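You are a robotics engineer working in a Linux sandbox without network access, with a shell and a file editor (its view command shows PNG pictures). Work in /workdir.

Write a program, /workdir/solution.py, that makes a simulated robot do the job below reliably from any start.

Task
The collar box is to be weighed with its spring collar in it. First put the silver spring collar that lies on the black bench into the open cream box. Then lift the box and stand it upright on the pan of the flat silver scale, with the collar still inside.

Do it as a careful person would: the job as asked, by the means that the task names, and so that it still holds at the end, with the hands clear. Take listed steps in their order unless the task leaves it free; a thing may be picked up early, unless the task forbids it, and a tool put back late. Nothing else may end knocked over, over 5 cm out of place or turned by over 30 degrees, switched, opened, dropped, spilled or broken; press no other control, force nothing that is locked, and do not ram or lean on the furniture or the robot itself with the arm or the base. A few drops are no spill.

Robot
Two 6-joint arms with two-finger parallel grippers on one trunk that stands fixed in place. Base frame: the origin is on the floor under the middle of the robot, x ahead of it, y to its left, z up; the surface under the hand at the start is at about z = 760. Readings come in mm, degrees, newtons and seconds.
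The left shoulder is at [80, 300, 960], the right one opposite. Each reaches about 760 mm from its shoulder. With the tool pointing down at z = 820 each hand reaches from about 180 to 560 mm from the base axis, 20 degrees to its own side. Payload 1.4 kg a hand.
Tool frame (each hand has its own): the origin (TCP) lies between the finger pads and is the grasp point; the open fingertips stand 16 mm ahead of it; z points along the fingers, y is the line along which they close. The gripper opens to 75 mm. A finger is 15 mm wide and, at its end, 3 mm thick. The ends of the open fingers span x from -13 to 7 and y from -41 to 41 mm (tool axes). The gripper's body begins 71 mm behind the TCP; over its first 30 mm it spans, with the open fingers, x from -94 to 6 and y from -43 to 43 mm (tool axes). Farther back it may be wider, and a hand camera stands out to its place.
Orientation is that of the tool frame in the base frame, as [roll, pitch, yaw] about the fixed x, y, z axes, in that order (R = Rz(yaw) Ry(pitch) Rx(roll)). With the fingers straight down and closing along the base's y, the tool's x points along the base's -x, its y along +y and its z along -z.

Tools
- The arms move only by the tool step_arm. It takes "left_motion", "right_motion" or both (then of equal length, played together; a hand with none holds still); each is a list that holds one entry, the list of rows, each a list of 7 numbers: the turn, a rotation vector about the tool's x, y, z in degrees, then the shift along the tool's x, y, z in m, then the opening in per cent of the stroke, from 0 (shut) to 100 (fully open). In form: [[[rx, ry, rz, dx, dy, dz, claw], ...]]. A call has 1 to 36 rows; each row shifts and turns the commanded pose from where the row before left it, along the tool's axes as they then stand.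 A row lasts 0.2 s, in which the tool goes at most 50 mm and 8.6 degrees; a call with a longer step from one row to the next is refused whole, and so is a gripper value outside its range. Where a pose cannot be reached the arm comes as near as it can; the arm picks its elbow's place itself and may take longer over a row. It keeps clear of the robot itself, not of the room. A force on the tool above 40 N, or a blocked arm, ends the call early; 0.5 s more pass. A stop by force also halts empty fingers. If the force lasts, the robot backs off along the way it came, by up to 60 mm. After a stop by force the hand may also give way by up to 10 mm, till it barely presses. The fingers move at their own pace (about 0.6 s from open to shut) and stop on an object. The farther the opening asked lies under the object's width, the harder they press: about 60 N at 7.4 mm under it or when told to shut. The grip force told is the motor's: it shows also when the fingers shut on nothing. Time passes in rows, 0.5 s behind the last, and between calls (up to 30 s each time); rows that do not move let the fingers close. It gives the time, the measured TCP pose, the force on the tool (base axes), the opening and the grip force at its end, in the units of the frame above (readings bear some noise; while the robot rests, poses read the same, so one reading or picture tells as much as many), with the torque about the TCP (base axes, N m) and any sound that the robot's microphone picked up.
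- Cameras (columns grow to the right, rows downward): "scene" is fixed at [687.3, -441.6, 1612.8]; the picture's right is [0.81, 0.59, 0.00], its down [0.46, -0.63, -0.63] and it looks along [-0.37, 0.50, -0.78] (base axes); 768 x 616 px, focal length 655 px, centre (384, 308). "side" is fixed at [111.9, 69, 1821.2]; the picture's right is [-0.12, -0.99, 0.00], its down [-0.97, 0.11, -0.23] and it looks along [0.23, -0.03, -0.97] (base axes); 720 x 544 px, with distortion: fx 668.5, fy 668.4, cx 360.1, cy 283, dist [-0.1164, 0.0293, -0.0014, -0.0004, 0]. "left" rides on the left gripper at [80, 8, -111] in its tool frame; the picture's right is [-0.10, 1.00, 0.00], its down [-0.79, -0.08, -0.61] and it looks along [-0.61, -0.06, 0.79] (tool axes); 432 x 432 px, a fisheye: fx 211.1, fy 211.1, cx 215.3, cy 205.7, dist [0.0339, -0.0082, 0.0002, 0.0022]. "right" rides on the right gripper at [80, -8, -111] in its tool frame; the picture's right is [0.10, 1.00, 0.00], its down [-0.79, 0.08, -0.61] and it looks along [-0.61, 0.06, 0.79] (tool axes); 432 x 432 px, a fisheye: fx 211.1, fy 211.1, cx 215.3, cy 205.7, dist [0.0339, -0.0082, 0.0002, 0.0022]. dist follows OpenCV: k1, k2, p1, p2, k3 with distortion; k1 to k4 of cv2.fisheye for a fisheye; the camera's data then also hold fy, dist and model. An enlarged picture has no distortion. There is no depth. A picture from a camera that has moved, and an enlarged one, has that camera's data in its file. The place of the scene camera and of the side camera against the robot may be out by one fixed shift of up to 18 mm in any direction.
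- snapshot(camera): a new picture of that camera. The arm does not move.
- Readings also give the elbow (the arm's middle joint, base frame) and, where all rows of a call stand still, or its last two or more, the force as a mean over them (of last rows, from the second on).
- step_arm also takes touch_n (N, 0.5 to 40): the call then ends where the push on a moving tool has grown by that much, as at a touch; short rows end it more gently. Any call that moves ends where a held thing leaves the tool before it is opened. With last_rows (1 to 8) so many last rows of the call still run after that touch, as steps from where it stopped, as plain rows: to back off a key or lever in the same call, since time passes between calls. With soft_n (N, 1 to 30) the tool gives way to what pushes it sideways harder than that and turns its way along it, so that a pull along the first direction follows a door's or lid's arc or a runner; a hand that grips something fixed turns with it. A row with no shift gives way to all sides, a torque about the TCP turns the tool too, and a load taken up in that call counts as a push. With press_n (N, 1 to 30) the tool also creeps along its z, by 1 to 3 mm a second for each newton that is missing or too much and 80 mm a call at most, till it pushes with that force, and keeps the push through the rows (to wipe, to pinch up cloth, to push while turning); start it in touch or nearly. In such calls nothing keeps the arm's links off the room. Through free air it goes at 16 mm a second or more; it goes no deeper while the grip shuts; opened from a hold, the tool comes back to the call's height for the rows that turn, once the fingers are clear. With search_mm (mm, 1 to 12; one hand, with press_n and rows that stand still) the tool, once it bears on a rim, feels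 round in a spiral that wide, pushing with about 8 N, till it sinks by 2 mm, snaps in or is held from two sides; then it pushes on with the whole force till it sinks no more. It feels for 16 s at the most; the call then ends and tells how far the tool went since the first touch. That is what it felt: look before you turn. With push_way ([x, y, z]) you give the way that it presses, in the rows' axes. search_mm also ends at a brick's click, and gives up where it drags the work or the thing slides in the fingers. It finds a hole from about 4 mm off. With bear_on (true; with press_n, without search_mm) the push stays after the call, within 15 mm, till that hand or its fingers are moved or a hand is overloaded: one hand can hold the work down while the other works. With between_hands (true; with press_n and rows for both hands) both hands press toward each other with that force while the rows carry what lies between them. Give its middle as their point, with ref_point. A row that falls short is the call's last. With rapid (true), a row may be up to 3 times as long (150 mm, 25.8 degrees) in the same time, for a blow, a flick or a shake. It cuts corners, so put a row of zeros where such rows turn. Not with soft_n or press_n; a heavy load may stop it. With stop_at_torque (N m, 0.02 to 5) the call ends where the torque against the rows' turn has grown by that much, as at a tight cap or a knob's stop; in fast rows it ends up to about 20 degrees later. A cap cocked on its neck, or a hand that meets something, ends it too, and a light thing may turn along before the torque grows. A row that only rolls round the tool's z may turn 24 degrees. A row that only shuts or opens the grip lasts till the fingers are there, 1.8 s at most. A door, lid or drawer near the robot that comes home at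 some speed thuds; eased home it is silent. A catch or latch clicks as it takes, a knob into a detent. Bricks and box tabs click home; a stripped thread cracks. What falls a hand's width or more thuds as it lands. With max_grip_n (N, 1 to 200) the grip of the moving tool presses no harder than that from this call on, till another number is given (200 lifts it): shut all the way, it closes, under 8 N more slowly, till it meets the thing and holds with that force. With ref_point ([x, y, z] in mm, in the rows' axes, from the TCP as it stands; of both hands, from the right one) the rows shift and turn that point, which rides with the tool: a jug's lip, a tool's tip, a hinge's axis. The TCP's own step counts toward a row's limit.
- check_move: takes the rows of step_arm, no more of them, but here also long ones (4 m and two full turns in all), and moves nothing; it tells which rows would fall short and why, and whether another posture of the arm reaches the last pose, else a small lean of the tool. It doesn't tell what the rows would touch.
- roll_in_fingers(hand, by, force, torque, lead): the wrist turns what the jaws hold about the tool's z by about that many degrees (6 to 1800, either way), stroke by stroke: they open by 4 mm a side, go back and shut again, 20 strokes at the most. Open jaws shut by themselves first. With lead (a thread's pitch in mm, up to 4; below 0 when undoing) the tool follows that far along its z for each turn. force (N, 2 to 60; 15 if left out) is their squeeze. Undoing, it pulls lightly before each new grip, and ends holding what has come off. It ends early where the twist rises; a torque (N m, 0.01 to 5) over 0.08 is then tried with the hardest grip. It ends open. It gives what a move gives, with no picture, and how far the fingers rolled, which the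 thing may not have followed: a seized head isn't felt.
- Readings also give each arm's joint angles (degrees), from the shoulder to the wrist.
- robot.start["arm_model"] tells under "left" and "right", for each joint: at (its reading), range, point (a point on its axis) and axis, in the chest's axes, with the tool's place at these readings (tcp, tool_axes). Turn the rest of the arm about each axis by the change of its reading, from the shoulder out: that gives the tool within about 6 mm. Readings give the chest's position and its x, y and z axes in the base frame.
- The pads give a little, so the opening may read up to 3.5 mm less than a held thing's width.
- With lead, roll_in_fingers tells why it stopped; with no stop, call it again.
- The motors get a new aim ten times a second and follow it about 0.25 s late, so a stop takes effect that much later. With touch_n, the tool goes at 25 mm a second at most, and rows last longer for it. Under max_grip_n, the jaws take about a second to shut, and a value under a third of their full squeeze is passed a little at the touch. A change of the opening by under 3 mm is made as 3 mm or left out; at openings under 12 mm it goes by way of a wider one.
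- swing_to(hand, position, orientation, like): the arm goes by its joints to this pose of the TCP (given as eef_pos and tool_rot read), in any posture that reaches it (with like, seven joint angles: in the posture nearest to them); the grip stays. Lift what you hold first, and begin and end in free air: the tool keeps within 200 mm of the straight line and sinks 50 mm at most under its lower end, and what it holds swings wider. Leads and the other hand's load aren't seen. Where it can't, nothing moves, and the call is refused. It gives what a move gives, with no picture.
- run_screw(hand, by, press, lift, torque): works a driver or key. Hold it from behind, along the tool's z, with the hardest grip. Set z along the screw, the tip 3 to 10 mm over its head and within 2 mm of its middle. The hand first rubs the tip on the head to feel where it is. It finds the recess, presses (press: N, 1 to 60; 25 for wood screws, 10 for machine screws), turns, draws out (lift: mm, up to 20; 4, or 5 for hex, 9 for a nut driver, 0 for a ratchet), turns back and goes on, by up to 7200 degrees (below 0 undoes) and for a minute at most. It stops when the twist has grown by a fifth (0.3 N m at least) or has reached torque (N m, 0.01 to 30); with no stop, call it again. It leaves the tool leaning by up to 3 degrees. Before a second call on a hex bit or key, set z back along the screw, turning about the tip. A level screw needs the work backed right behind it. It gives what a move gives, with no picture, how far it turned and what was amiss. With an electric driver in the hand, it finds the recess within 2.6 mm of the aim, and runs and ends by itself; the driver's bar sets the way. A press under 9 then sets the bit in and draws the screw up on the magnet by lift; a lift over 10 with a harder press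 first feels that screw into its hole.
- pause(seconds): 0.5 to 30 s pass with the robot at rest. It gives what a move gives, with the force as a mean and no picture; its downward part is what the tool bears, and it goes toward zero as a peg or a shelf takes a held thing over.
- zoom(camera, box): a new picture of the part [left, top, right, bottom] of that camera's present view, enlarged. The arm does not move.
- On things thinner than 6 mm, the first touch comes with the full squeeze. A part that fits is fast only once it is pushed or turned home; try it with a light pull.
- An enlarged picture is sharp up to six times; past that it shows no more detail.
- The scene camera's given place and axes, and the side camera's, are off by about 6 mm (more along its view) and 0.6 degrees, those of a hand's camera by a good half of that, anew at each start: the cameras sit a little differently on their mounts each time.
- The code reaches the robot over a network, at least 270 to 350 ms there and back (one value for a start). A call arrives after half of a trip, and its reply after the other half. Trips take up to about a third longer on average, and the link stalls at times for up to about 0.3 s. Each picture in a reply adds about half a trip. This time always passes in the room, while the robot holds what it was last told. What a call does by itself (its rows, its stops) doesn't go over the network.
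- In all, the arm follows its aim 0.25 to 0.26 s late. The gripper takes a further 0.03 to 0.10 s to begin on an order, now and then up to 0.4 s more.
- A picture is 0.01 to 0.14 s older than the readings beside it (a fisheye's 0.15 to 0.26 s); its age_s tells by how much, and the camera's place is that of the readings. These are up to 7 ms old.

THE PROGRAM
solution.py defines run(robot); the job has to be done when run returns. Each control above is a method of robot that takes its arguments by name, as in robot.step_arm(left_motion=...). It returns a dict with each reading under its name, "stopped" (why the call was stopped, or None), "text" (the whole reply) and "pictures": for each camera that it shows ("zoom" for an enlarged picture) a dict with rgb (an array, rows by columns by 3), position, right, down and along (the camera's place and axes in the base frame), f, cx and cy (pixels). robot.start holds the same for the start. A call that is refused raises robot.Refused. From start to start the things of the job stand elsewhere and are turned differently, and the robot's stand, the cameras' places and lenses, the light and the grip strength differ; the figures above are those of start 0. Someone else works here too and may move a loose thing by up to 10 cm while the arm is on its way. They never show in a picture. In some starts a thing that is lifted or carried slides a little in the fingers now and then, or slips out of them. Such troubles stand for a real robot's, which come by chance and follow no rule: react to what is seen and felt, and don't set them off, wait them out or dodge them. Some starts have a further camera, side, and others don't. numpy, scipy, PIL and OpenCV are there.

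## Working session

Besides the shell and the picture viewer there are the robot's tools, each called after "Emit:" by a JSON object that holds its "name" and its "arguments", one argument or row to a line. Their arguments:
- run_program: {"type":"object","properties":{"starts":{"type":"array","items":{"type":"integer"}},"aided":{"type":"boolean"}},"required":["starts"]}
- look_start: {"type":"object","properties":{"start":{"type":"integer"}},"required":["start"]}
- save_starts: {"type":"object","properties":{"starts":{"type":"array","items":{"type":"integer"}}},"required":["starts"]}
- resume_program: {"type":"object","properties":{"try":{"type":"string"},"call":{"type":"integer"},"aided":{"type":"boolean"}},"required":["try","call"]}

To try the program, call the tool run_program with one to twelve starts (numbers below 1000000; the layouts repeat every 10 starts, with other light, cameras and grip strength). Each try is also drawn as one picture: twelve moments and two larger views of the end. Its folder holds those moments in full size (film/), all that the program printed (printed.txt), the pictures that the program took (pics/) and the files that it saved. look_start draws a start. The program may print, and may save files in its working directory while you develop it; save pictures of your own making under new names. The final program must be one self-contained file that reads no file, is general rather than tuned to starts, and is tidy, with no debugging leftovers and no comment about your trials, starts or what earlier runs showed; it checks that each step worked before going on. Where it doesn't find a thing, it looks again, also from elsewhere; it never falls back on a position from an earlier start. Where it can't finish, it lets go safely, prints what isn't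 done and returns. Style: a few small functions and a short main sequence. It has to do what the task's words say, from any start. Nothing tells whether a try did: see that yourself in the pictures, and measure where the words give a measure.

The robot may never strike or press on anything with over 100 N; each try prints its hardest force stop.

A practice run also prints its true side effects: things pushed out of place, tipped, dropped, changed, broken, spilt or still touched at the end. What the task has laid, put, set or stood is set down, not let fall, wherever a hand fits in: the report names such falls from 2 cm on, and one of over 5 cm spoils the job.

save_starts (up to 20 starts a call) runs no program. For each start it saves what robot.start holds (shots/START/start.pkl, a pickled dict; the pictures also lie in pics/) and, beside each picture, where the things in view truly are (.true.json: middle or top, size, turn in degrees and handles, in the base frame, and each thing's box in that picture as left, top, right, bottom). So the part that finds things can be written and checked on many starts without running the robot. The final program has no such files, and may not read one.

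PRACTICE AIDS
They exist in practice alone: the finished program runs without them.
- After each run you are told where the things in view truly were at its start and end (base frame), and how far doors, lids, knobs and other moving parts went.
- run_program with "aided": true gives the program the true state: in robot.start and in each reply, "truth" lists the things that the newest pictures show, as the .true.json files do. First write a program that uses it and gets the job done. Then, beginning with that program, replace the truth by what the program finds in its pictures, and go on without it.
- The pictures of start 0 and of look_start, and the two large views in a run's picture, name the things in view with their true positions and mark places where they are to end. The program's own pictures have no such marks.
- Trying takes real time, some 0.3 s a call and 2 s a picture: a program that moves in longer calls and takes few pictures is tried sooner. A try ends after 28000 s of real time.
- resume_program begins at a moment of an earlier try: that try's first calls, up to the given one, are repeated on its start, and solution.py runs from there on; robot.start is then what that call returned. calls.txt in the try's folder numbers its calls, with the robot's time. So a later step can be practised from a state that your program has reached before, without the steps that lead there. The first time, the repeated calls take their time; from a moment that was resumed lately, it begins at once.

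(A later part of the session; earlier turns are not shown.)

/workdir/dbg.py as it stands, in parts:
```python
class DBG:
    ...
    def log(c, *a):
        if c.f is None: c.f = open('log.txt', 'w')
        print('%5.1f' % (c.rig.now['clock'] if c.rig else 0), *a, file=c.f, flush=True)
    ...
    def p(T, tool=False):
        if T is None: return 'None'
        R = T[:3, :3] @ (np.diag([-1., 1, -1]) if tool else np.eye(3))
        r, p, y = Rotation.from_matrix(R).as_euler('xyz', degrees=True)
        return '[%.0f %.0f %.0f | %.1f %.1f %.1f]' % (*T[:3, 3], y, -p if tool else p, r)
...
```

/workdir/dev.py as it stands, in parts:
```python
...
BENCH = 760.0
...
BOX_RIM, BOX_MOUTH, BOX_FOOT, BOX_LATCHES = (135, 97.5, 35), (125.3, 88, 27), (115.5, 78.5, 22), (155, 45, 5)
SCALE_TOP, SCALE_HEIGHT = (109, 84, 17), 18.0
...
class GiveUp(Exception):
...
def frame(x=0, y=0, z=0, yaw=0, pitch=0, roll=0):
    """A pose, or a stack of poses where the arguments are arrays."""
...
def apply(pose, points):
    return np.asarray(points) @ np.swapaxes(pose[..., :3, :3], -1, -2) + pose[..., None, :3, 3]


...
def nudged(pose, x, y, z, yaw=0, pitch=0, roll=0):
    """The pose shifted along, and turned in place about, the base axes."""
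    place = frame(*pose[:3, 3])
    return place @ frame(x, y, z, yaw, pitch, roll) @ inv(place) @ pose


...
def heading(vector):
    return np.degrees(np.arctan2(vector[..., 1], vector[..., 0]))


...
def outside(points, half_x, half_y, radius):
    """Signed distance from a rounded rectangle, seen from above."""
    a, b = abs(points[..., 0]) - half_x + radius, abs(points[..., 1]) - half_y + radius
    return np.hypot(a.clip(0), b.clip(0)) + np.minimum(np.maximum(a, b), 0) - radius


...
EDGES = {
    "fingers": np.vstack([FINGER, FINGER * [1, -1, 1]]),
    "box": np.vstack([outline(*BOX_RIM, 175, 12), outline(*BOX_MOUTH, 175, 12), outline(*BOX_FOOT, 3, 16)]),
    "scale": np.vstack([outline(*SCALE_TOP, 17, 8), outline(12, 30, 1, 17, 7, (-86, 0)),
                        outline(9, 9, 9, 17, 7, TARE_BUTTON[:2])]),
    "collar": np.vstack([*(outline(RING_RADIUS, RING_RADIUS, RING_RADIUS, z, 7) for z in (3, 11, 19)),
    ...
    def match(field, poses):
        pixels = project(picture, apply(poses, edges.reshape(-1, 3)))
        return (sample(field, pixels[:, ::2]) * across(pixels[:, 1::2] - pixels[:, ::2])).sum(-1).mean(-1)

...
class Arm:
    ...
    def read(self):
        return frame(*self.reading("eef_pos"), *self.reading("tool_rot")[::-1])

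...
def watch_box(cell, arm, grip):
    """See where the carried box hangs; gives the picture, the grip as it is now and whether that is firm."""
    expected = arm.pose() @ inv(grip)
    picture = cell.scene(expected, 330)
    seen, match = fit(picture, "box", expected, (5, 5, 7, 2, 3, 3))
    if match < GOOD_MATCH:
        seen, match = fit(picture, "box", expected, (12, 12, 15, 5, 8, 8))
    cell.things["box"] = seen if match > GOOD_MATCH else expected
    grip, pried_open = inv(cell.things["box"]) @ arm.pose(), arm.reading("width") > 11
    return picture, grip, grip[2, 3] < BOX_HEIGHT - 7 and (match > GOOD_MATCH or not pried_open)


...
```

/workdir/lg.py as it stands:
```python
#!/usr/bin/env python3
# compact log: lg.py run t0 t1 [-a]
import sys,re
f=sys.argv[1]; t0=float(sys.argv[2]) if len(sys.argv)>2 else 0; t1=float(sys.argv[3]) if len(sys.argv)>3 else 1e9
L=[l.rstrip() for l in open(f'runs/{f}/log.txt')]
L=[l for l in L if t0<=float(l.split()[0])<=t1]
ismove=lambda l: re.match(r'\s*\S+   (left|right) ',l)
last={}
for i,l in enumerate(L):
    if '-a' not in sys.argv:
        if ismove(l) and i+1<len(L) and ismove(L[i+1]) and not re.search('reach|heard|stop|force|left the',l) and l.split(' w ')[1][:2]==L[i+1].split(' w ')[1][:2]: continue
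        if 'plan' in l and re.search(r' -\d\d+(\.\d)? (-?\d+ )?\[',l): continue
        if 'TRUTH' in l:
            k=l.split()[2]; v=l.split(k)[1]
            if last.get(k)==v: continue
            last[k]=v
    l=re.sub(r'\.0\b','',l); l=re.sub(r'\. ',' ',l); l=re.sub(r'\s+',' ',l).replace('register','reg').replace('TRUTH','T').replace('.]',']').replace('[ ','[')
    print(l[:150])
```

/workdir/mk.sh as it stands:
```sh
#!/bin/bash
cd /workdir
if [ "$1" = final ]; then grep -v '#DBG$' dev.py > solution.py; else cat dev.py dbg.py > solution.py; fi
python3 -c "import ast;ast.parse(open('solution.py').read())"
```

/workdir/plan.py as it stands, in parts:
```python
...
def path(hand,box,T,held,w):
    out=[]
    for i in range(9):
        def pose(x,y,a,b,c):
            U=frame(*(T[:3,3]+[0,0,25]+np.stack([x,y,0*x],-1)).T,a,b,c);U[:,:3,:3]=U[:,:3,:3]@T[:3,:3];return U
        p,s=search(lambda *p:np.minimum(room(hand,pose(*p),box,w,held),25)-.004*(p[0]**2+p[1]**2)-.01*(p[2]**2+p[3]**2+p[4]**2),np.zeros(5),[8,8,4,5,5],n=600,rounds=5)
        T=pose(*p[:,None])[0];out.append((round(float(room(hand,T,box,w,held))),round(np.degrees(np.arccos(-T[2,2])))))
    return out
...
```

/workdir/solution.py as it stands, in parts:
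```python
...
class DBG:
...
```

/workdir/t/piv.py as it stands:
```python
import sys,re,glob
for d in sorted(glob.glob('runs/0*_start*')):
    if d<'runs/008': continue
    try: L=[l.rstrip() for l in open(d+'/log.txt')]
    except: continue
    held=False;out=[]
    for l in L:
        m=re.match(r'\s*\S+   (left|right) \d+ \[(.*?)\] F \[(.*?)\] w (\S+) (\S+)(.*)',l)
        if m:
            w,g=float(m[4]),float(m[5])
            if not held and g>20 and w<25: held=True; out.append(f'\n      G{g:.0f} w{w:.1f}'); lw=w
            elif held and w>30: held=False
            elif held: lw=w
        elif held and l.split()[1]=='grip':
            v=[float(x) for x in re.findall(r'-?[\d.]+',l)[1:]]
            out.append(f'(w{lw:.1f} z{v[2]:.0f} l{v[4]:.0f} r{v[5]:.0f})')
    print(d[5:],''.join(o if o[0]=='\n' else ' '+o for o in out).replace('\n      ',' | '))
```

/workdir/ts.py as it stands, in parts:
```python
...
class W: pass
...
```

Emit:
{"name": "run_program", "arguments": {
  "starts": [444,455,499,135,149,117,101],
  "aided": true
}}

```text
start 444: the program ran to its end; ended at 166 s after 94 calls; force stops 0; side effects: none; picture: runs/020_start444/film.png
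truly, at the start (base frame, mm): spring collar middle [367.0, -209.0, 771.0], turned -94.0 degrees; A-marked box middle [520.0, 93.0, 848.0], turned 0.0 degrees; kitchen scale pan top [498.0, 303.0, 778.0], turned -90.0 degrees; kitchen scale tare button middle [394.0, 248.0, 779.0], slid to -0.0 (shut 0.0, open 2.0); kitchen scale middle [480.0, 303.0, 769.0], turned -90.0 degrees; collar grip middle [354.0, -189.0, 775.0], turned to -0.0 degrees (shut 0.0, open 40.0); A-marked box front latch middle [379.0, 93.0, 911.0], turned to 165.0 degrees (shut 0.0, open 165.0); grey latch tongue middle [370.0, 93.0, 904.0], turned to 0.0 degrees (shut 0.0, open 20.0); A-marked box rear latch middle [661.0, 93.0, 911.0], turned to 165.0 degrees (shut 0.0, open 165.0); grey latch tongue middle [670.0, 93.0, 904.0], turned to 0.0 degrees (shut 0.0, open 20.0)
truly, at the end (base frame, mm): spring collar middle [543.0, 335.0, 792.0], turned -103.0 degrees; A-marked box top [499.0, 304.0, 781.0], turned 92.0 degrees; A-marked box middle [499.0, 304.0, 866.0], turned 92.0 degrees; kitchen scale pan top [498.0, 303.0, 778.0], turned -90.0 degrees; A-marked box rear latch middle [494.0, 444.0, 929.0], turned to 165.0 degrees (shut 0.0, open 165.0); grey latch tongue middle [493.0, 454.0, 922.0], turned to 0.0 degrees (shut 0.0, open 20.0); kitchen scale tare button middle [394.0, 248.0, 779.0], slid to -0.0 (shut 0.0, open 2.0); A-marked box front latch middle [504.0, 163.0, 929.0], turned to 165.0 degrees (shut 0.0, open 165.0); grey latch tongue middle [504.0, 153.0, 922.0], turned to 0.0 degrees (shut 0.0, open 20.0); kitchen scale middle [480.0, 303.0, 769.0], turned -90.0 degrees; collar grip middle [533.0, 357.0, 796.0], turned to -0.0 degrees (shut 0.0, open 40.0)
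truly, parts that move: kitchen scale tare button slides from 0 (shut) to 2 (open) mm: -0 at the start, -0 to -0 on the way, -0 at the end; collar grip turns from 0 (shut) to 40 (open) degrees: -0 at the start, -0 to 2.8 on the way, -0 at the end; A-marked box front latch turns from 0 (shut) to 165 (open) degrees: 165 at the start, 165 to 165 on the way, 165 at the end; grey latch tongue turns from 0 (shut) to 20 (open) degrees: 0 at the start, 0 to 0 on the way, 0 at the end; A-marked box rear latch turns from 0 (shut) to 165 (open) degrees: 165 at the start, 165 to 165 on the way, 165 at the end; grey latch tongue turns from 0 (shut) to 20 (open) degrees: 0 at the start, 0 to 0 on the way, 0 at the end; grey latch tongue turns from 0 (shut) to 20 (open) degrees: 0 at the start, 0 to 0 on the way, 0 at the end; grey strap end turns from 0 (shut) to 33 (open) degrees: -0 at the start, -0 to -0 on the way, -0 at the end

start 455: the program ran to its end; ended at 206 s after 106 calls; force stops 0; side effects: none; picture: runs/020_start455/film.png
truly, at the start (base frame, mm): spring collar middle [585.0, -275.0, 771.0], turned 73.0 degrees; A-marked box middle [612.0, -34.0, 848.0], turned 12.0 degrees; kitchen scale pan top [579.0, 190.0, 778.0], turned -90.0 degrees; kitchen scale tare button middle [475.0, 135.0, 779.0], slid to -0.0 (shut 0.0, open 2.0); collar grip middle [592.0, -298.0, 775.0], turned to -0.0 degrees (shut 0.0, open 40.0); kitchen scale middle [561.0, 190.0, 769.0], turned -90.0 degrees; grey latch tongue middle [465.0, -65.0, 904.0], turned to 0.0 degrees (shut 0.0, open 20.0); A-marked box front latch middle [474.0, -63.0, 911.0], turned to 165.0 degrees (shut 0.0, open 165.0)
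truly, at the end (base frame, mm): spring collar middle [593.0, 201.0, 792.0], turned -104.0 degrees; A-marked box top [591.0, 196.0, 781.0], turned 83.0 degrees; A-marked box middle [591.0, 196.0, 866.0], turned 83.0 degrees; kitchen scale pan top [579.0, 190.0, 778.0], turned -90.0 degrees; kitchen scale tare button middle [475.0, 135.0, 779.0], slid to -0.0 (shut 0.0, open 2.0); collar grip middle [584.0, 223.0, 796.0], turned to -0.0 degrees (shut 0.0, open 40.0); kitchen scale middle [561.0, 190.0, 769.0], turned -90.0 degrees; A-marked box front latch middle [575.0, 56.0, 929.0], turned to 165.0 degrees (shut 0.0, open 165.0); grey latch tongue middle [573.0, 47.0, 922.0], turned to 0.0 degrees (shut 0.0, open 20.0)
truly, parts that move: kitchen scale tare button slides from 0 (shut) to 2 (open) mm: -0 at the start, -0 to -0 on the way, -0 at the end; collar grip turns from 0 (shut) to 40 (open) degrees: -0 at the start, -0 to 3.2 on the way, -0 at the end; grey latch tongue turns from 0 (shut) to 20 (open) degrees: 0 at the start, 0 to 0 on the way, 0 at the end; A-marked box front latch turns from 0 (shut) to 165 (open) degrees: 165 at the start, 165 to 165 on the way, 165 at the end; grey strap end turns from 0 (shut) to 33 (open) degrees: -0 at the start, -0 to -0 on the way, -0 at the end; A-marked box lid handle slides from 0 (shut) to 22 (open) mm: -0 at the start, -0 to -0 on the way, -0 at the end; grey strap end turns from 0 (shut) to 33 (open) degrees: -0 at the start, -0 to -0 on the way, -0 at the end; grey strap end turns from 0 (shut) to 33 (open) degrees: -0 at the start, -0 to -0 on the way, -0 at the end

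start 499: the program ran to its end; ended at 189 s after 105 calls; force stops 0; side effects: none; picture: runs/020_start499/film.png
truly, at the start (base frame, mm): spring collar middle [447.0, -321.0, 771.0], turned -123.0 degrees; A-marked box middle [661.0, -121.0, 848.0], turned 89.0 degrees; kitchen scale pan top [577.0, 190.0, 778.0], turned -90.0 degrees; collar grip middle [446.0, -297.0, 775.0], turned to -0.0 degrees (shut 0.0, open 40.0); kitchen scale tare button middle [473.0, 135.0, 779.0], slid to -0.0 (shut 0.0, open 2.0); kitchen scale middle [559.0, 190.0, 769.0], turned -90.0 degrees; grey latch tongue middle [659.0, -271.0, 904.0], turned to 0.0 degrees (shut 0.0, open 20.0); A-marked box front latch middle [660.0, -262.0, 911.0], turned to 165.0 degrees (shut 0.0, open 165.0); grey latch tongue middle [663.0, 29.0, 904.0], turned to 0.0 degrees (shut 0.0, open 20.0); A-marked box rear latch middle [662.0, 20.0, 911.0], turned to 165.0 degrees (shut 0.0, open 165.0)
truly, at the end (base frame, mm): spring collar middle [579.0, 216.0, 792.0], turned -90.0 degrees; A-marked box top [576.0, 191.0, 781.0], turned 90.0 degrees; A-marked box middle [576.0, 191.0, 866.0], turned 90.0 degrees; kitchen scale pan top [577.0, 190.0, 778.0], turned -90.0 degrees; A-marked box rear latch middle [576.0, 332.0, 929.0], turned to 165.0 degrees (shut 0.0, open 165.0); grey latch tongue middle [576.0, 342.0, 922.0], turned to 0.0 degrees (shut 0.0, open 20.0); collar grip middle [565.0, 235.0, 796.0], turned to -0.0 degrees (shut 0.0, open 40.0); kitchen scale tare button middle [473.0, 135.0, 779.0], slid to -0.0 (shut 0.0, open 2.0); kitchen scale middle [559.0, 190.0, 769.0], turned -90.0 degrees; A-marked box front latch middle [576.0, 51.0, 929.0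], turned to 165.0 degrees (shut 0.0, open 165.0)
truly, parts that move: collar grip turns from 0 (shut) to 40 (open) degrees: -0 at the start, -0 to 2 on the way, -0 at the end; kitchen scale tare button slides from 0 (shut) to 2 (open) mm: -0 at the start, -0 to -0 on the way, -0 at the end; grey latch tongue turns from 0 (shut) to 20 (open) degrees: 0 at the start, 0 to 0 on the way, 0 at the end; A-marked box front latch turns from 0 (shut) to 165 (open) degrees: 165 at the start, 165 to 165 on the way, 165 at the end; grey latch tongue turns from 0 (shut) to 20 (open) degrees: 0 at the start, 0 to 0 on the way, 0 at the end; A-marked box rear latch turns from 0 (shut) to 165 (open) degrees: 165 at the start, 165 to 165 on the way, 165 at the end; grey latch tongue turns from 0 (shut) to 20 (open) degrees: 0 at the start, 0 to 0 on the way, 0 at the end; grey strap end turns from 0 (shut) to 33 (open) degrees: -0 at the start, -0 to -0 on the way, -0 at the end

start 135: the program ran to its end; ended at 200 s after 108 calls; force stops 0; side effects: none; picture: runs/020_start135/film.png
truly, at the start (base frame, mm): spring collar middle [585.0, -275.0, 771.0], turned 73.0 degrees; A-marked box top [612.0, -34.0, 763.0], turned 12.0 degrees; A-marked box middle [612.0, -34.0, 848.0], turned 12.0 degrees; kitchen scale pan top [579.0, 190.0, 778.0], turned -90.0 degrees; kitchen scale tare button middle [475.0, 135.0, 779.0], slid to -0.0 (shut 0.0, open 2.0); collar grip middle [592.0, -298.0, 775.0], turned to -0.0 degrees (shut 0.0, open 40.0); kitchen scale middle [561.0, 190.0, 769.0], turned -90.0 degrees; grey latch tongue middle [465.0, -65.0, 904.0], turned to 0.0 degrees (shut 0.0, open 20.0); A-marked box front latch middle [474.0, -63.0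, 911.0], turned to 165.0 degrees (shut 0.0, open 165.0)
truly, at the end (base frame, mm): spring collar middle [591.0, 182.0, 792.0], turned -100.0 degrees; A-marked box top [593.0, 193.0, 781.0], turned 81.0 degrees; A-marked box middle [593.0, 193.0, 866.0], turned 81.0 degrees; kitchen scale pan top [579.0, 190.0, 778.0], turned -90.0 degrees; grey latch tongue middle [617.0, 342.0, 922.0], turned to 0.0 degrees (shut 0.0, open 20.0); kitchen scale tare button middle [475.0, 135.0, 779.0], slid to -0.0 (shut 0.0, open 2.0); collar grip middle [581.0, 204.0, 796.0], turned to -0.0 degrees (shut 0.0, open 40.0); kitchen scale middle [561.0, 190.0, 769.0], turned -90.0 degrees; A-marked box front latch middle [572.0, 54.0, 929.0], turned to 165.0 degrees (shut 0.0, open 165.0); grey latch tongue middle [570.0, 45.0, 922.0], turned to 0.0 degrees (shut 0.0, open 20.0)
truly, parts that move: kitchen scale tare button slides from 0 (shut) to 2 (open) mm: -0 at the start, -0 to -0 on the way, -0 at the end; collar grip turns from 0 (shut) to 40 (open) degrees: -0 at the start, -0 to 3.3 on the way, -0 at the end; grey latch tongue turns from 0 (shut) to 20 (open) degrees: 0 at the start, 0 to 0 on the way, 0 at the end; A-marked box front latch turns from 0 (shut) to 165 (open) degrees: 165 at the start, 165 to 165 on the way, 165 at the end; grey latch tongue turns from 0 (shut) to 20 (open) degrees: 0 at the start, 0 to 0 on the way, 0 at the end; A-marked box rear latch turns from 0 (shut) to 165 (open) degrees: 165 at the start, 165 to 165 on the way, 165 at the end; grey latch tongue turns from 0 (shut) to 20 (open) degrees: 0 at the start, 0 to 0 on the way, 0 at the end; A-marked box lid handle slides from 0 (shut) to 22 (open) mm: -0 at the start, -0 to -0 on the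 way, -0 at the end

start 149: the program ran to its end; ended at 197 s after 107 calls; force stops 0; side effects: none; picture: runs/020_start149/film.png
truly, at the start (base frame, mm): spring collar middle [447.0, -321.0, 771.0], turned -123.0 degrees; A-marked box top [661.0, -121.0, 763.0], turned 89.0 degrees; A-marked box middle [661.0, -121.0, 848.0], turned 89.0 degrees; kitchen scale pan top [577.0, 190.0, 778.0], turned -90.0 degrees; collar grip middle [446.0, -297.0, 775.0], turned to -0.0 degrees (shut 0.0, open 40.0); kitchen scale tare button middle [473.0, 135.0, 779.0], slid to -0.0 (shut 0.0, open 2.0); kitchen scale middle [559.0, 190.0, 769.0], turned -90.0 degrees; grey latch tongue middle [659.0, -271.0, 904.0], turned to 0.0 degrees (shut 0.0, open 20.0); A-marked box front latch middle [660.0, -262.0, 911.0], turned to 165.0 degrees (shut 0.0, open 165.0); grey latch tongue middle [663.0, 29.0, 904.0], turned to 0.0 degrees (shut 0.0, open 20.0); A-marked box rear latch middle [662.0, 20.0, 911.0], turned to 165.0 degrees (shut 0.0, open 165.0)
truly, at the end (base frame, mm): spring collar middle [618.0, 219.0, 792.0], turned -109.0 degrees; A-marked box top [579.0, 193.0, 781.0], turned 90.0 degrees; A-marked box middle [579.0, 193.0, 866.0], turned 90.0 degrees; kitchen scale pan top [577.0, 190.0, 778.0], turned -90.0 degrees; kitchen scale tare button middle [473.0, 135.0, 779.0], slid to -0.0 (shut 0.0, open 2.0); kitchen scale middle [559.0, 190.0, 769.0], turned -90.0 degrees; collar grip middle [611.0, 242.0, 796.0], turned to -0.0 degrees (shut 0.0, open 40.0); A-marked box front latch middle [579.0, 53.0, 929.0], turned to 165.0 degrees (shut 0.0, open 165.0); grey latch tongue middle [579.0, 43.0, 922.0], turned to 0.0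 degrees (shut 0.0, open 20.0)
truly, parts that move: collar grip turns from 0 (shut) to 40 (open) degrees: -0 at the start, -0 to 2.7 on the way, -0 at the end; kitchen scale tare button slides from 0 (shut) to 2 (open) mm: -0 at the start, -0 to -0 on the way, -0 at the end; grey latch tongue turns from 0 (shut) to 20 (open) degrees: 0 at the start, 0 to 0 on the way, 0 at the end; A-marked box front latch turns from 0 (shut) to 165 (open) degrees: 165 at the start, 165 to 165 on the way, 165 at the end; grey latch tongue turns from 0 (shut) to 20 (open) degrees: 0 at the start, 0 to 0 on the way, 0 at the end; A-marked box rear latch turns from 0 (shut) to 165 (open) degrees: 165 at the start, 165 to 165 on the way, 165 at the end; grey latch tongue turns from 0 (shut) to 20 (open) degrees: 0 at the start, 0 to 0 on the way, 0 at the end; grey latch tongue turns from 0 (shut) to 20 (open) degrees: 0 at the start, 0 to 0 on the way, 0 at the end

start 117: the program ran to its end; ended at 143 s after 78 calls; force stops 0; side effects: none; picture: runs/020_start117/film.png
truly, at the start (base frame, mm): spring collar middle [625.0, -284.0, 771.0], turned -133.0 degrees; A-marked box top [539.0, 33.0, 763.0], turned -8.0 degrees; A-marked box middle [539.0, 33.0, 848.0], turned -8.0 degrees; kitchen scale pan top [615.0, 290.0, 778.0], turned -90.0 degrees; kitchen scale tare button middle [511.0, 235.0, 779.0], slid to -0.0 (shut 0.0, open 2.0); kitchen scale middle [597.0, 290.0, 769.0], turned -90.0 degrees; grey latch tongue middle [390.0, 53.0, 904.0], turned to 0.0 degrees (shut 0.0, open 20.0); A-marked box front latch middle [400.0, 52.0, 911.0], turned to 165.0 degrees (shut 0.0, open 165.0); collar grip middle [628.0, -260.0, 775.0], turned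 to -0.0 degrees (shut 0.0, open 40.0); A-marked box rear latch middle [678.0, 14.0, 911.0], turned to 165.0 degrees (shut 0.0, open 165.0); grey latch tongue middle [688.0, 13.0, 904.0], turned to 0.0 degrees (shut 0.0, open 20.0)
truly, at the end (base frame, mm): spring collar middle [628.0, 331.0, 792.0], turned -75.0 degrees; A-marked box top [621.0, 294.0, 781.0], turned 92.0 degrees; A-marked box middle [621.0, 294.0, 866.0], turned 92.0 degrees; kitchen scale pan top [615.0, 290.0, 778.0], turned -90.0 degrees; A-marked box rear latch middle [616.0, 434.0, 929.0], turned to 165.0 degrees (shut 0.0, open 165.0); grey latch tongue middle [616.0, 444.0, 922.0], turned to 0.0 degrees (shut 0.0, open 20.0); kitchen scale tare button middle [511.0, 235.0, 779.0], slid to -0.0 (shut 0.0, open 2.0); collar grip middle [610.0, 346.0, 796.0], turned to -0.0 degrees (shut 0.0, open 40.0); kitchen scale middle [597.0, 290.0, 769.0], turned -90.0 degrees; A-marked box front latch middle [626.0, 153.0, 929.0], turned to 165.0 degrees (shut 0.0, open 165.0); grey latch tongue middle [626.0, 144.0, 922.0], turned to 0.0 degrees (shut 0.0, open 20.0)
truly, parts that move: kitchen scale tare button slides from 0 (shut) to 2 (open) mm: -0 at the start, -0 to -0 on the way, -0 at the end; grey latch tongue turns from 0 (shut) to 20 (open) degrees: 0 at the start, 0 to 0 on the way, 0 at the end; A-marked box front latch turns from 0 (shut) to 165 (open) degrees: 165 at the start, 165 to 165 on the way, 165 at the end; collar grip turns from 0 (shut) to 40 (open) degrees: -0 at the start, -0 to 2.1 on the way, -0 at the end; A-marked box rear latch turns from 0 (shut) to 165 (open) degrees: 165 at the start, 165 to 165 on the way, 165 at the end; grey latch tongue turns from 0 (shut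) to 20 (open) degrees: 0 at the start, 0 to 0 on the way, 0 at the end; grey latch tongue turns from 0 (shut) to 20 (open) degrees: 0 at the start, 0 to 0 on the way, 0 at the end; grey strap end turns from 0 (shut) to 33 (open) degrees: -0 at the start, -0 to -0 on the way, -0 at the end

start 101: the program ran to its end; ended at 144 s after 78 calls; force stops 0; side effects: none; picture: runs/020_start101/film.png
truly, at the start (base frame, mm): spring collar middle [652.0, -229.0, 771.0], turned 157.0 degrees; A-marked box middle [568.0, -27.0, 848.0], turned 11.0 degrees; kitchen scale pan top [548.0, 228.0, 778.0], turned -90.0 degrees; kitchen scale tare button middle [444.0, 173.0, 779.0], slid to -0.0 (shut 0.0, open 2.0); kitchen scale middle [530.0, 228.0, 769.0], turned -90.0 degrees; grey latch tongue middle [420.0, -55.0, 904.0], turned to 0.0 degrees (shut 0.0, open 20.0); A-marked box front latch middle [430.0, -53.0, 911.0], turned to 165.0 degrees (shut 0.0, open 165.0); collar grip middle [676.0, -223.0, 775.0], turned to -0.0 degrees (shut 0.0, open 40.0); A-marked box rear latch middle [706.0, -1.0, 911.0], turned to 165.0 degrees (shut 0.0, open 165.0); grey latch tongue middle [716.0, 1.0, 904.0], turned to 0.0 degrees (shut 0.0, open 20.0)
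truly, at the end (base frame, mm): spring collar middle [564.0, 225.0, 792.0], turned 136.0 degrees; A-marked box top [542.0, 250.0, 781.0], turned -24.0 degrees; A-marked box middle [542.0, 250.0, 866.0], turned -24.0 degrees; kitchen scale pan top [548.0, 228.0, 778.0], turned -90.0 degrees; grey latch tongue middle [404.0, 311.0, 922.0], turned to 0.0 degrees (shut 0.0, open 20.0); A-marked box front latch middle [413.0, 307.0, 929.0], turned to 165.0 degrees (shut 0.0, open 165.0); kitchen scale tare button middle [444.0, 173.0, 779.0], slid to -0.0 (shut 0.0, open 2.0); kitchen scale middle [530.0, 228.0, 769.0], turned -90.0 degrees; collar grip middle [588.0, 222.0, 796.0], turned to -0.0 degrees (shut 0.0, open 40.0); A-marked box rear latch middle [670.0, 193.0, 929.0], turned to 165.0 degrees (shut 0.0, open 165.0); grey latch tongue middle [679.0, 189.0, 922.0], turned to 0.0 degrees (shut 0.0, open 20.0)
truly, parts that move: kitchen scale tare button slides from 0 (shut) to 2 (open) mm: -0 at the start, -0 to -0 on the way, -0 at the end; grey latch tongue turns from 0 (shut) to 20 (open) degrees: 0 at the start, 0 to 0 on the way, 0 at the end; A-marked box front latch turns from 0 (shut) to 165 (open) degrees: 165 at the start, 165 to 165 on the way, 165 at the end; collar grip turns from 0 (shut) to 40 (open) degrees: -0 at the start, -0 to 2.1 on the way, -0 at the end; A-marked box rear latch turns from 0 (shut) to 165 (open) degrees: 165 at the start, 165 to 165 on the way, 165 at the end; grey latch tongue turns from 0 (shut) to 20 (open) degrees: 0 at the start, 0 to 0 on the way, 0 at the end; grey latch tongue turns from 0 (shut) to 20 (open) degrees: 0 at the start, 0 to 0 on the way, 0 at the end; grey strap end turns from 0 (shut) to 33 (open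) degrees: -0 at the start, -0 to -0 on the way, -0 at the end
```

```bash
cd /workdir; ./sm.py 020 | sed -E 's/[0-9.]+:NOTE held[^]]*\] [0-9.]+ //g' | cut -c1-500; python3 t/piv.py | grep ^020 | cut -c1-330; ./lg.py 020_start444 74 135 | grep -v "fit \|reg \|follow" | cut -c1-120
```

```text
020_start101 141.6 | 34.7:Gr60 36.8:drop plan 17.6 62.2:w70/0 71.4:NOTE in box 0.71 78.2:on scale? [42 -257 8 | 10.6 -0.5 -0.8] button 134 97.7:Gl8 135.3:w51/0 141.6:on scale? [15 19 23 | -23.9 -0.9 -0.4] button 21
020_start117 140.7 | 41.4:Gr60 43.5:drop plan 16.4 65.6:w70/0 74.8:NOTE in box 0.67 81.4:on scale? [-55 -257 2 | -7.9 -1.0 0.4] button 109 100.6:Gl9 132.9:w50/0 140.7:on scale? [26 3 22 | 91.8 -0.2 -1.0] button 27
020_start135 197.4 | 36.1:Gr7 55.5:w50/0 89.6:Gr60 91.7:drop plan 15.3 103.0:drop plan 8.7 124.4:w70/0 133.5:NOTE in box 0.72 139.9:on scale? [-60 -212 0 | 9.9 -0.1 -0.1] button 71 156.5:Gl8 190.2:w50/0 197.4:on scale? [33 4 18 | 81.3 0.2 -0.1] button 21
020_start149 194.2 | 37.4:Gr8 65.5:w50/0 93.4:Gr60 95.5:drop plan 17.8 121.3:w70/0 129.9:NOTE in box 0.73 136.3:on scale? [-82 -227 -3 | -167.1 0.5 -0.0] button 81 152.5:Gl7 160.0:w14/6 161.1:Gl7 187.3:w50/0 194.2:on scale? [20 3 18 | -89.6 0.2 0.4] button 19
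020_start444 163.7 | 34.4:Gr60 36.4:drop plan 15.8 62.2:w70/0 71.5:NOTE in box 0.65 78.7:on scale? [40 -210 -0 | 0.3 -0.6 -0.1] button 73 94.5:Gl8 104.5:NOTE early True [8 87 151 | 4.6 16.4 -16.7] 11 111.2:w50/0 116.6:on scale? [34 -155 11 | 22.6 -0.5 8.5] button 51 132.8:Gl8 156.6:w50/0 163.7:on scale? [18 0 17 | 92.1 -0.0 -0.6] button 18
020_start455 203.9 | 37.1:Gr9 57.8:w50/0 91.3:Gr60 93.4:drop plan 15.3 120.6:w70/0 129.1:NOTE in box 0.68 140.7:on scale? [-58 -211 5 | 10.2 -0.0 -0.6] button 71 159.6:Gl8 196.7:w50/0 203.9:on scale? [30 6 20 | 83.2 0.6 -0.3] button 20
020_start499 186.9 | 36.4:Gr8 59.2:w50/0 89.6:Gr60 91.6:drop plan 18.0 113.9:w70/0 122.2:NOTE in box 0.71 128.3:on scale? [-80 -234 -1 | -168.0 0.3 0.2] button 89 145.4:Gl10 180.1:w50/0 186.9:on scale? [17 2 16 | -90.1 -0.2 0.4] button 15
020_start101  | G58 w8.3 (w8.8 z139 l30 r-8) (w8.8 z137 l30 r-8) (w8.8 z136 l29 r-7) (w8.8 z138 l30 r-7) (w8.8 z138 l30 r-7) (w8.8 z138 l29 r-7)
020_start117  | G51 w8.6 (w8.6 z147 l21 r-8) (w8.6 z147 l21 r-8) (w8.6 z144 l22 r-8) (w8.6 z138 l22 r-7) (w8.6 z140 l23 r-8)
020_start135  | G53 w7.4 (w7.4 z134 l30 r8) (w7.4 z133 l30 r9) (w7.6 z132 l30 r9) | G53 w7.8 (w7.8 z142 l16 r-8) (w7.8 z141 l16 r-8) (w7.6 z138 l12 r-8) (w7.6 z140 l12 r-8) (w7.6 z139 l12 r-8)
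020_start149  | G54 w8.1 (w8.1 z137 l31 r-8) (w8.1 z138 l31 r-8) (w8.6 z143 l30 r-9) (w8.6 z144 l30 r-8) | G54 w7.0 (w7.0 z137 l7 r-8) (w6.6 z137 l6 r-7) (w6.2 z131 l6 r-7) (w6.2 z131 l6 r-7) (w6.2 z131 l6 r-8)
020_start444  | G51 w8.2 (w10.3 z152 l17 r-14) (w10.3 z151 l16 r-17) | G51 w7.6 (w7.6 z137 l18 r-8) (w7.6 z136 l18 r-8) (w7.6 z135 l19 r-8) (w7.6 z137 l19 r-8)
020_start455  | G53 w8.6 (w8.6 z139 l32 r10) (w8.6 z139 l32 r10) (w8.6 z138 l32 r10) | G53 w8.2 (w8.2 z142 l17 r-8) (w8.2 z144 l17 r-8) (w8.2 z143 l15 r-7) (w8.2 z142 l17 r-8) (w8.2 z144 l17 r-8)
020_start499  | G54 w8.4 (w8.1 z142 l32 r-8) (w8.4 z141 l31 r-8) (w8.4 z142 l30 r-8) (w8.4 z143 l30 r-8) | G54 w9.6 (w9.0 z155 l12 r-8) (w9.0 z155 l12 r-7) (w9.0 z154 l12 r-7) (w9.0 z153 l13 r-8) (w9.0 z156 l13 r-7)
 78.7 right 22 [289 -358 1031 | -15.1 4.1 0.3] F [-2 1 -2] w 69.5 0.1
 78.7 on scale? [40 -210 -0 | 0.3 -0.6 -0.1] button 73
 78.7 carry plan left 0 0 36 32 [-0 20 20 -0 92]
 78.7 carry plan left 180 180 31 18 [17 31 19 1 -37]
 78.7 to [522 202 984 | 1.9 20.5 -5.4]
 87.4 left 14 [521 204 982 | 1.7 19.9 -5] F [9 -2 4] w 50 0.1
 87.4 to [528 200 903 | 1.2 19.2 -5.9]
 92.7 left 1 [528 201 903 | 1.4 19.5 -6] F [-2 -0 1] w 50 0
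 94.5 left 3 [529 198 905 | 1.7 19.5 -6.9] F [-3 -0 -0] w 8.2 50.9
 94.5 to [527 199 961 | 1 19.9 -5.3]
 98.9 left 2 [527 199 953 | 1.2 19 -5] F [-1 1 -6] w 10.3 51
 98.9 T collar [551, 81, 790] 165 12 769
 98.9 T box [519, 110, 871] 0 12 761
 98.9 grip [5 79 152 | 3.5 16.7 -14.3]
 98.9 T collar [551, 80, 790] 165 12 769
 98.9 T box [519, 110, 871] 0 12 762
 98.9 T scale [480, 303, 769] -90 0 760
 98.9 reg: few 4 29 29
 98.9 to [495 236 970 | 25.8 16.7 -14.3]
104.5 left 1 [496 238 973 | 26.8 17.3 -14.4] F [4 -1 -1] w 10.3 50.7
104.5 T collar [563, 112, 828] -173 2 815
104.5 T box [519, 139, 904] 23 3 811
104.5 grip [8 87 151 | 4.6 16.4 -16.7]
104.5 reg: few 4 32 32
104.5 NOTE early True [8 87 151 | 4.6 16.4 -16.7] 11
109.5 left 13 [493 240 932 | 26.3 17.3 -13.7] F [1 0 2] w 10.3 51
113.6 left 8 [495 238 1020 | 26.6 17.7 -14.5] F [-6 1 -4] w 50.2 0.1
113.6 to [292 362 1030 | 15 5 -0.4]
116.6 left 11 [297 360 1027 | 15.4 4.9 -0.6] F [5 -1 4] w 50.2 0.1
116.6 T collar [560, 116, 779] -173 9 759
116.6 T box [520, 135, 859] 22 9 757
116.6 on scale? [34 -155 11 | 22.6 -0.5 8.5] button 51
116.6 carry plan left 0 0 37 32 [0 20 19 0 70]
116.6 carry plan left 180 180 17 15 [32 33 19 1 -59]
116.6 to [491 229 1007 | 21 20.4 3.8]
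124.3 left 1 [490 229 1006 | 21.1 20 4] F [-8 4 -4] w 50.2 0
124.3 to [499 232 925 | 20.2 18.8 3.2]
131 left 1 [498 232 923 | 20.2 18.3 3.4] F [3 -1 -1] w 50.2 0
132.8 left 3 [499 231 925 | 20.8 18.4 2.3] F [-2 0 -3] w 7.6 50.6
132.8 to [489 250 961 | 23.1 19.9 -5.3]
134.6 left 5 [480 257 950 | 21.6 17.8 -1.3] F [8 -2 -2] w 7.6 50.8
```

```bash
cd /workdir; ./lg.py 020_start499 126 150 | cut -c1-130; grep -h -B3 -A0 "^.* to " runs/020_start499/log.txt >/dev/null; cat > t/boxz.py <<'E'
# height error of the box pose used for the pinch, and the resulting width
import re,glob
for d in sorted(glob.glob('runs/01[0-8]_start*')+glob.glob('runs/020_start*')):
    try: L=open(d+'/log.txt').read().split('\n')
    except: continue
    held=False;last=None;zs=None
    for l in L:
        m=re.match(r'\s*\S+ fit \d+ box \[.*?\] -> \[(\S+) (\S+) (\S+) \| (\S+) (\S+) (\S+)\] (\S+) (\w+)',l)
        if m:
            if m[8]=='hand': last=(float(m[3]),float(m[5]),float(m[6]),float(m[7]))
            else: zs=float(m[3])
        m=re.match(r'\s*\S+   (left|right) \d+ \[(.*?)\] F \[(.*?)\] w (\S+) (\S+)(.*)',l)
        if m:
            w,g=float(m[4]),float(m[5])
            if not held and g>20 and 3<w<25: held=True; print(d[5:],m[1][0],'hand z',last,'scene z',zs,'tcp z',m[2].split()[2],'w',w)
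            elif held and w>30: held=False
E
python3 t/boxz.py | grep -E "^(017|018|020)" | cut -c1-110
```

```text
128.3 right 16 [291 -365 1035 | -14.9 6.1 -0] F [-1 2 -2] w 70.2 0.1
128.3 fit 24 box [484 -52 760 | -167.1 0 0] -> [486 -53 758 | -167.4 0.3 0.2] 0.77 zoom vis 1.00
128.3 fit 25 scale [563 182 759 | 0.6 0 0] -> [563 182 759 | 0.6 0 0] 0.86 zoom vis 1.00
128.3 follow scale 1 0.86
128.3 on scale? [-80 -234 -1 | -168 0.3 0.2] button 89
128.3 carry plan left 180 0 36 19 [-2 12 22 1 78]
128.3 to [464 36 980 | 13.8 12.8 -6]
137.2 left 1 [463 35 977 | 13.8 12.5 -6] F [-2 1 -0] w 49.9 0
137.2 reg [-2 -0.2 -0.4 0.1 0.1 0.4] 115 115
137.2 fit 26 box [486 -53 758 | -167.4 0.3 0.2] -> [486 -53 758 | -167.4 0.3 0.3] 0.68 zoom vis 0.76
137.2 follow box 1 0.76
137.2 fit 27 box [486 -53 758 | -167.4 0.3 0.2] -> [486 -45 763 | -167.8 -0 -2.1] 0.64 hand vis 0.75
137.2 fit 28 box [496 -51 760 | -170.8 0 0] -> [494 -53 758 | -168.5 -1.2 0.8] 0.60 hand vis 0.84
137.2 fit 29 box [464 -55 760 | -170.8 0 0] -> [486 -45 764 | -167.9 0 -2.1] 0.64 hand vis 0.74
137.2 fit 30 box [528 -47 760 | -170.8 0 0] -> [509 -67 757 | -168.2 -1.1 6.2] 0.50 hand vis 0.87
137.2 follow box 1 0.72
137.2 fit 31 box [486 -45 763 | -167.8 -0 -2.1] -> [486 -45 764 | -167.9 0 -2] 0.64 hand vis 0.75
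137.2 to [467 39 910 | 12.8 11.9 -3.1]
143.6 left 1 [467 40 911 | 12.9 12.1 -3] F [-6 3 -2] w 49.9 0
145.4 left 3 [469 37 913 | 13.2 12.3 -3.8] F [3 -2 2] w 9.6 53.7
145.4 to [466 44 961 | 13.2 11.9 -5.1]
149.8 left 2 [468 44 962 | 13.3 12 -5.2] F [11 -7 -0] w 9 53.3
149.8 T collar [502, -29, 819] -168 3 806
149.8 T box [478, -35, 893] 12 3 800
149.8 fit 32 box [489 -45 819 | -167.8 0.1 0.1] -> [484 -38 803 | -167.4 0.5 -2.3] 0.57 zoom vis 0.57
149.8 grip [-3 -90 155 | -178.8 11.5 -7.5]
149.8 fit 33 scale [563 182 759 | 0.6 0 0] -> [563 181 757 | 0.5 0 0] 0.75 zoom vis 0.72
149.8 follow scale 1 0.87
149.8 reg [-0.7 0 -1.1 -0.1 -0 0.4] 114 113
149.8 fit 34 scale [563 182 759 | 0.6 0 0] -> [564 183 761 | 0.5 0 0] 0.73 hand vis 0.92
149.8 follow scale 1 0.76
149.8 to [466 90 973 | 32.9 11.5 -7.5]
017_start10 l hand z (759.0, 0.4, -1.0, 0.73) scene z 757.0 tcp z 906 w 8.1
017_start101 l hand z (756.0, -0.8, -0.3, 0.72) scene z 767.0 tcp z 902 w 8.8
017_start117 l hand z (760.0, -0.5, -1.8, 0.73) scene z 761.0 tcp z 906 w 8.6
017_start118 r hand z (760.0, 0.7, 1.1, 0.7) scene z 761.0 tcp z 905 w 8.4
017_start20 r hand z (762.0, 0.4, 1.1, 0.76) scene z 760.0 tcp z 908 w 8.4
017_start20 l hand z (765.0, -0.1, 1.6, 0.59) scene z 752.0 tcp z 914 w 9.7
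017_start20 l hand z (778.0, -0.3, 0.2, 0.61) scene z 778.0 tcp z 927 w 9.0
017_start288 r hand z (762.0, 0.4, 0.5, 0.66) scene z 764.0 tcp z 909 w 8.8
017_start288 r hand z (767.0, 1.3, -2.8, 0.69) scene z 762.0 tcp z 920 w 10.2
017_start309 r hand z (759.0, 0.1, -0.0, 0.7) scene z 759.0 tcp z 903 w 8.9
017_start309 l hand z (757.0, 0.5, 0.8, 0.73) scene z 757.0 tcp z 905 w 8.2
017_start35 r hand z (765.0, 1.8, 0.4, 0.68) scene z 768.0 tcp z 912 w 9.5
017_start35 l hand z (762.0, -0.8, -0.2, 0.73) scene z 761.0 tcp z 908 w 9.4
018_start124 l hand z (758.0, -1.0, 0.4, 0.75) scene z 764.0 tcp z 900 w 8.4
018_start126 l hand z (765.0, -0.3, -1.5, 0.71) scene z 761.0 tcp z 910 w 9.2
018_start13 l hand z (762.0, 0.0, -0.7, 0.67) scene z 760.0 tcp z 902 w 8.2
018_start19 r hand z (759.0, 0.8, 0.6, 0.72) scene z 761.0 tcp z 904 w 8.9
018_start19 l hand z (758.0, -0.5, 0.0, 0.71) scene z 759.0 tcp z 899 w 7.3
018_start2 l hand z (763.0, 0.3, -1.3, 0.76) scene z 764.0 tcp z 901 w 7.7
018_start20 l hand z (764.0, 0.7, 1.1, 0.61) scene z 760.0 tcp z 911 w 8.8
018_start288 r hand z (762.0, 0.3, 0.5, 0.66) scene z 768.0 tcp z 903 w 7.9
018_start5 r hand z (762.0, -0.4, 0.2, 0.73) scene z 763.0 tcp z 907 w 9.0
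018_start5 l hand z (762.0, 0.5, -0.7, 0.67) scene z 764.0 tcp z 900 w 7.1
020_start101 l hand z (757.0, -0.9, -0.2, 0.76) scene z 767.0 tcp z 898 w 8.3
020_start117 l hand z (763.0, 0.6, 0.9, 0.7) scene z 760.0 tcp z 910 w 8.6
020_start135 r hand z (762.0, -0.5, 0.2, 0.68) scene z 760.0 tcp z 895 w 7.4
020_start135 l hand z (761.0, 0.4, -0.6, 0.71) scene z 760.0 tcp z 903 w 7.8
020_start149 r hand z (758.0, 1.1, 0.6, 0.7) scene z 760.0 tcp z 896 w 8.1
020_start149 l hand z (758.0, -1.3, 0.7, 0.78) scene z 759.0 tcp z 900 w 7.0
020_start444 l hand z (761.0, 0.7, -0.6, 0.74) scene z 762.0 tcp z 905 w 8.2
020_start444 l hand z (771.0, 1.1, 8.0, 0.76) scene z 774.0 tcp z 925 w 7.6
020_start455 r hand z (761.0, -0.4, -0.1, 0.75) scene z 763.0 tcp z 903 w 8.6
020_start455 l hand z (761.0, -0.6, -0.5, 0.68) scene z 762.0 tcp z 906 w 8.2
020_start499 r hand z (759.0, 0.3, 0.4, 0.71) scene z 760.0 tcp z 899 w 8.4
020_start499 l hand z (764.0, 0.0, -2.0, 0.64) scene z 758.0 tcp z 913 w 9.6
```

```bash
cd /workdir; sed -i 's/arm.reading("width") > 11/arm.reading("width") > 10/' dev.py; ./mk.sh final; cp dev.py t/dev_v11.py
cat > t/wide.py <<'E'
import sys; sys.path.insert(0,'/workdir')
import ts, dev, numpy as np
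from dev import *
base=ts.setup
def setup(k):
    cell=base(k%10); T0=dict(ts.W.T); r=np.random.default_rng(k)
    while True:
        m=-1 if (k//10)%2==0 else 1
        T={n:frame(p[0,3],m*p[1,3],BENCH,m*heading(p[:3,0])) for n,p in T0.items()}
        if k>=10:
            sh=r.uniform(-40,40,2)
            for n in T: T[n]=nudged(T[n],*(sh+r.uniform(-30,30,2)),0,r.uniform(-1,1)*{'collar':180,'box':90 if k%3==0 else 15,'scale':15}[n])
        g=lambda a,sh,b:outside(apply(inv(T[a])@T[b],EDGES[b][:,0]),*sh).min()
        if k<10 or (g('box',BOX_RIM,'collar')>25 and g('box',BOX_RIM,'scale')>5 and g('scale',SCALE_TOP,'collar')>25): break
    ts.W.T=T
    return cell
ts.setup=setup
if __name__=='__main__':
    import multiprocessing as mp
    with mp.Pool(2) as pool:
        n=0
        for r,bad in pool.imap(ts.job,range(int(sys.argv[1]),int(sys.argv[2]))):
            n+=1
            if bad: print(r,flush=True)
        print(n,'done')
E
time python3 t/wide.py 0 160 | cut -c1-230
```

```text
8 ok cl bl rows 247 c(469 416 127) b(422 238 173) s(430 2 0) | box@park/travel -7
14 ok bl cr bl rows 386 c(407 -166 -43) b(549 97 6) s(504 296 7) | slack@approach_collar/travel -5
24 ok cr br rows 245 c(359 179 177) b(512 -105 -8) s(522 -307 -5) | arms@approach_collar/travel 24
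28 ok cl bl rows 280 c(469 469 70) b(428 264 176) s(426 6 -4) | box@park/travel 2
48 ok cl bl rows 237 c(461 435 -178) b(434 251 178) s(437 -7 -11) | box@park/travel -11
85 ok cl br rows 333 c(536 302 63) b(593 15 -7) s(505 -190 -10) | slack@approach_collar/travel -19; slack@pick_collar -9; slack@deliver_collar/travel -2
88 ok cl bl rows 235 c(457 444 -174) b(375 234 167) s(388 -8 -3) | box@park/travel 2
91 ok bl cr cr bl rows 438 c(683 -221 -82) b(574 -7 22) s(506 265 -9) | box@park/travel 3; box@put_down/travel 0; box@put_down 3; box@put_down/let_go 3
104 ok cl br rows 296 c(379 169 49) b(562 -63 -2) s(515 -268 -13) | slack@approach_collar/travel -21; slack@pick_collar -7; slack@deliver_collar/travel -5
108 ok cl bl rows 241 c(450 439 14) b(417 214 -149) s(455 -30 3) | box@park/travel -2
136 ok cr bl rows 291 c(321 -290 -77) b(395 -28 178) s(430 207 0) | slack@approach_collar/travel -5
141 ok cl cl br rows 389 c(679 227 71) b(571 -7 20) s(477 -243 12) | slack@approach_collar/travel -12
148 ok cl bl rows 270 c(494 430 86) b(459 263 164) s(447 14 3) | slack@approach_collar/travel -7
150 ok cr bl rows 291 c(507 -153 -111) b(420 94 -90) s(366 328 -6) | box@park/travel -1
160 done
real	5m54.638s
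user	11m11.587s
sys	0m5.891s
```

Emit:
{"name": "save_starts", "arguments": {
  "starts": [488]
}}

```text
start 488: the simulator could not run this start; take another
```

```bash
cd /workdir; ./mk.sh final; cp solution.py t/final_v6.py; grep -c "DBG" solution.py; awk 'length>120' solution.py; md5sum solution.py
```

```text
0
3c1d78b9321481947676ccc8145d821f  solution.py
```

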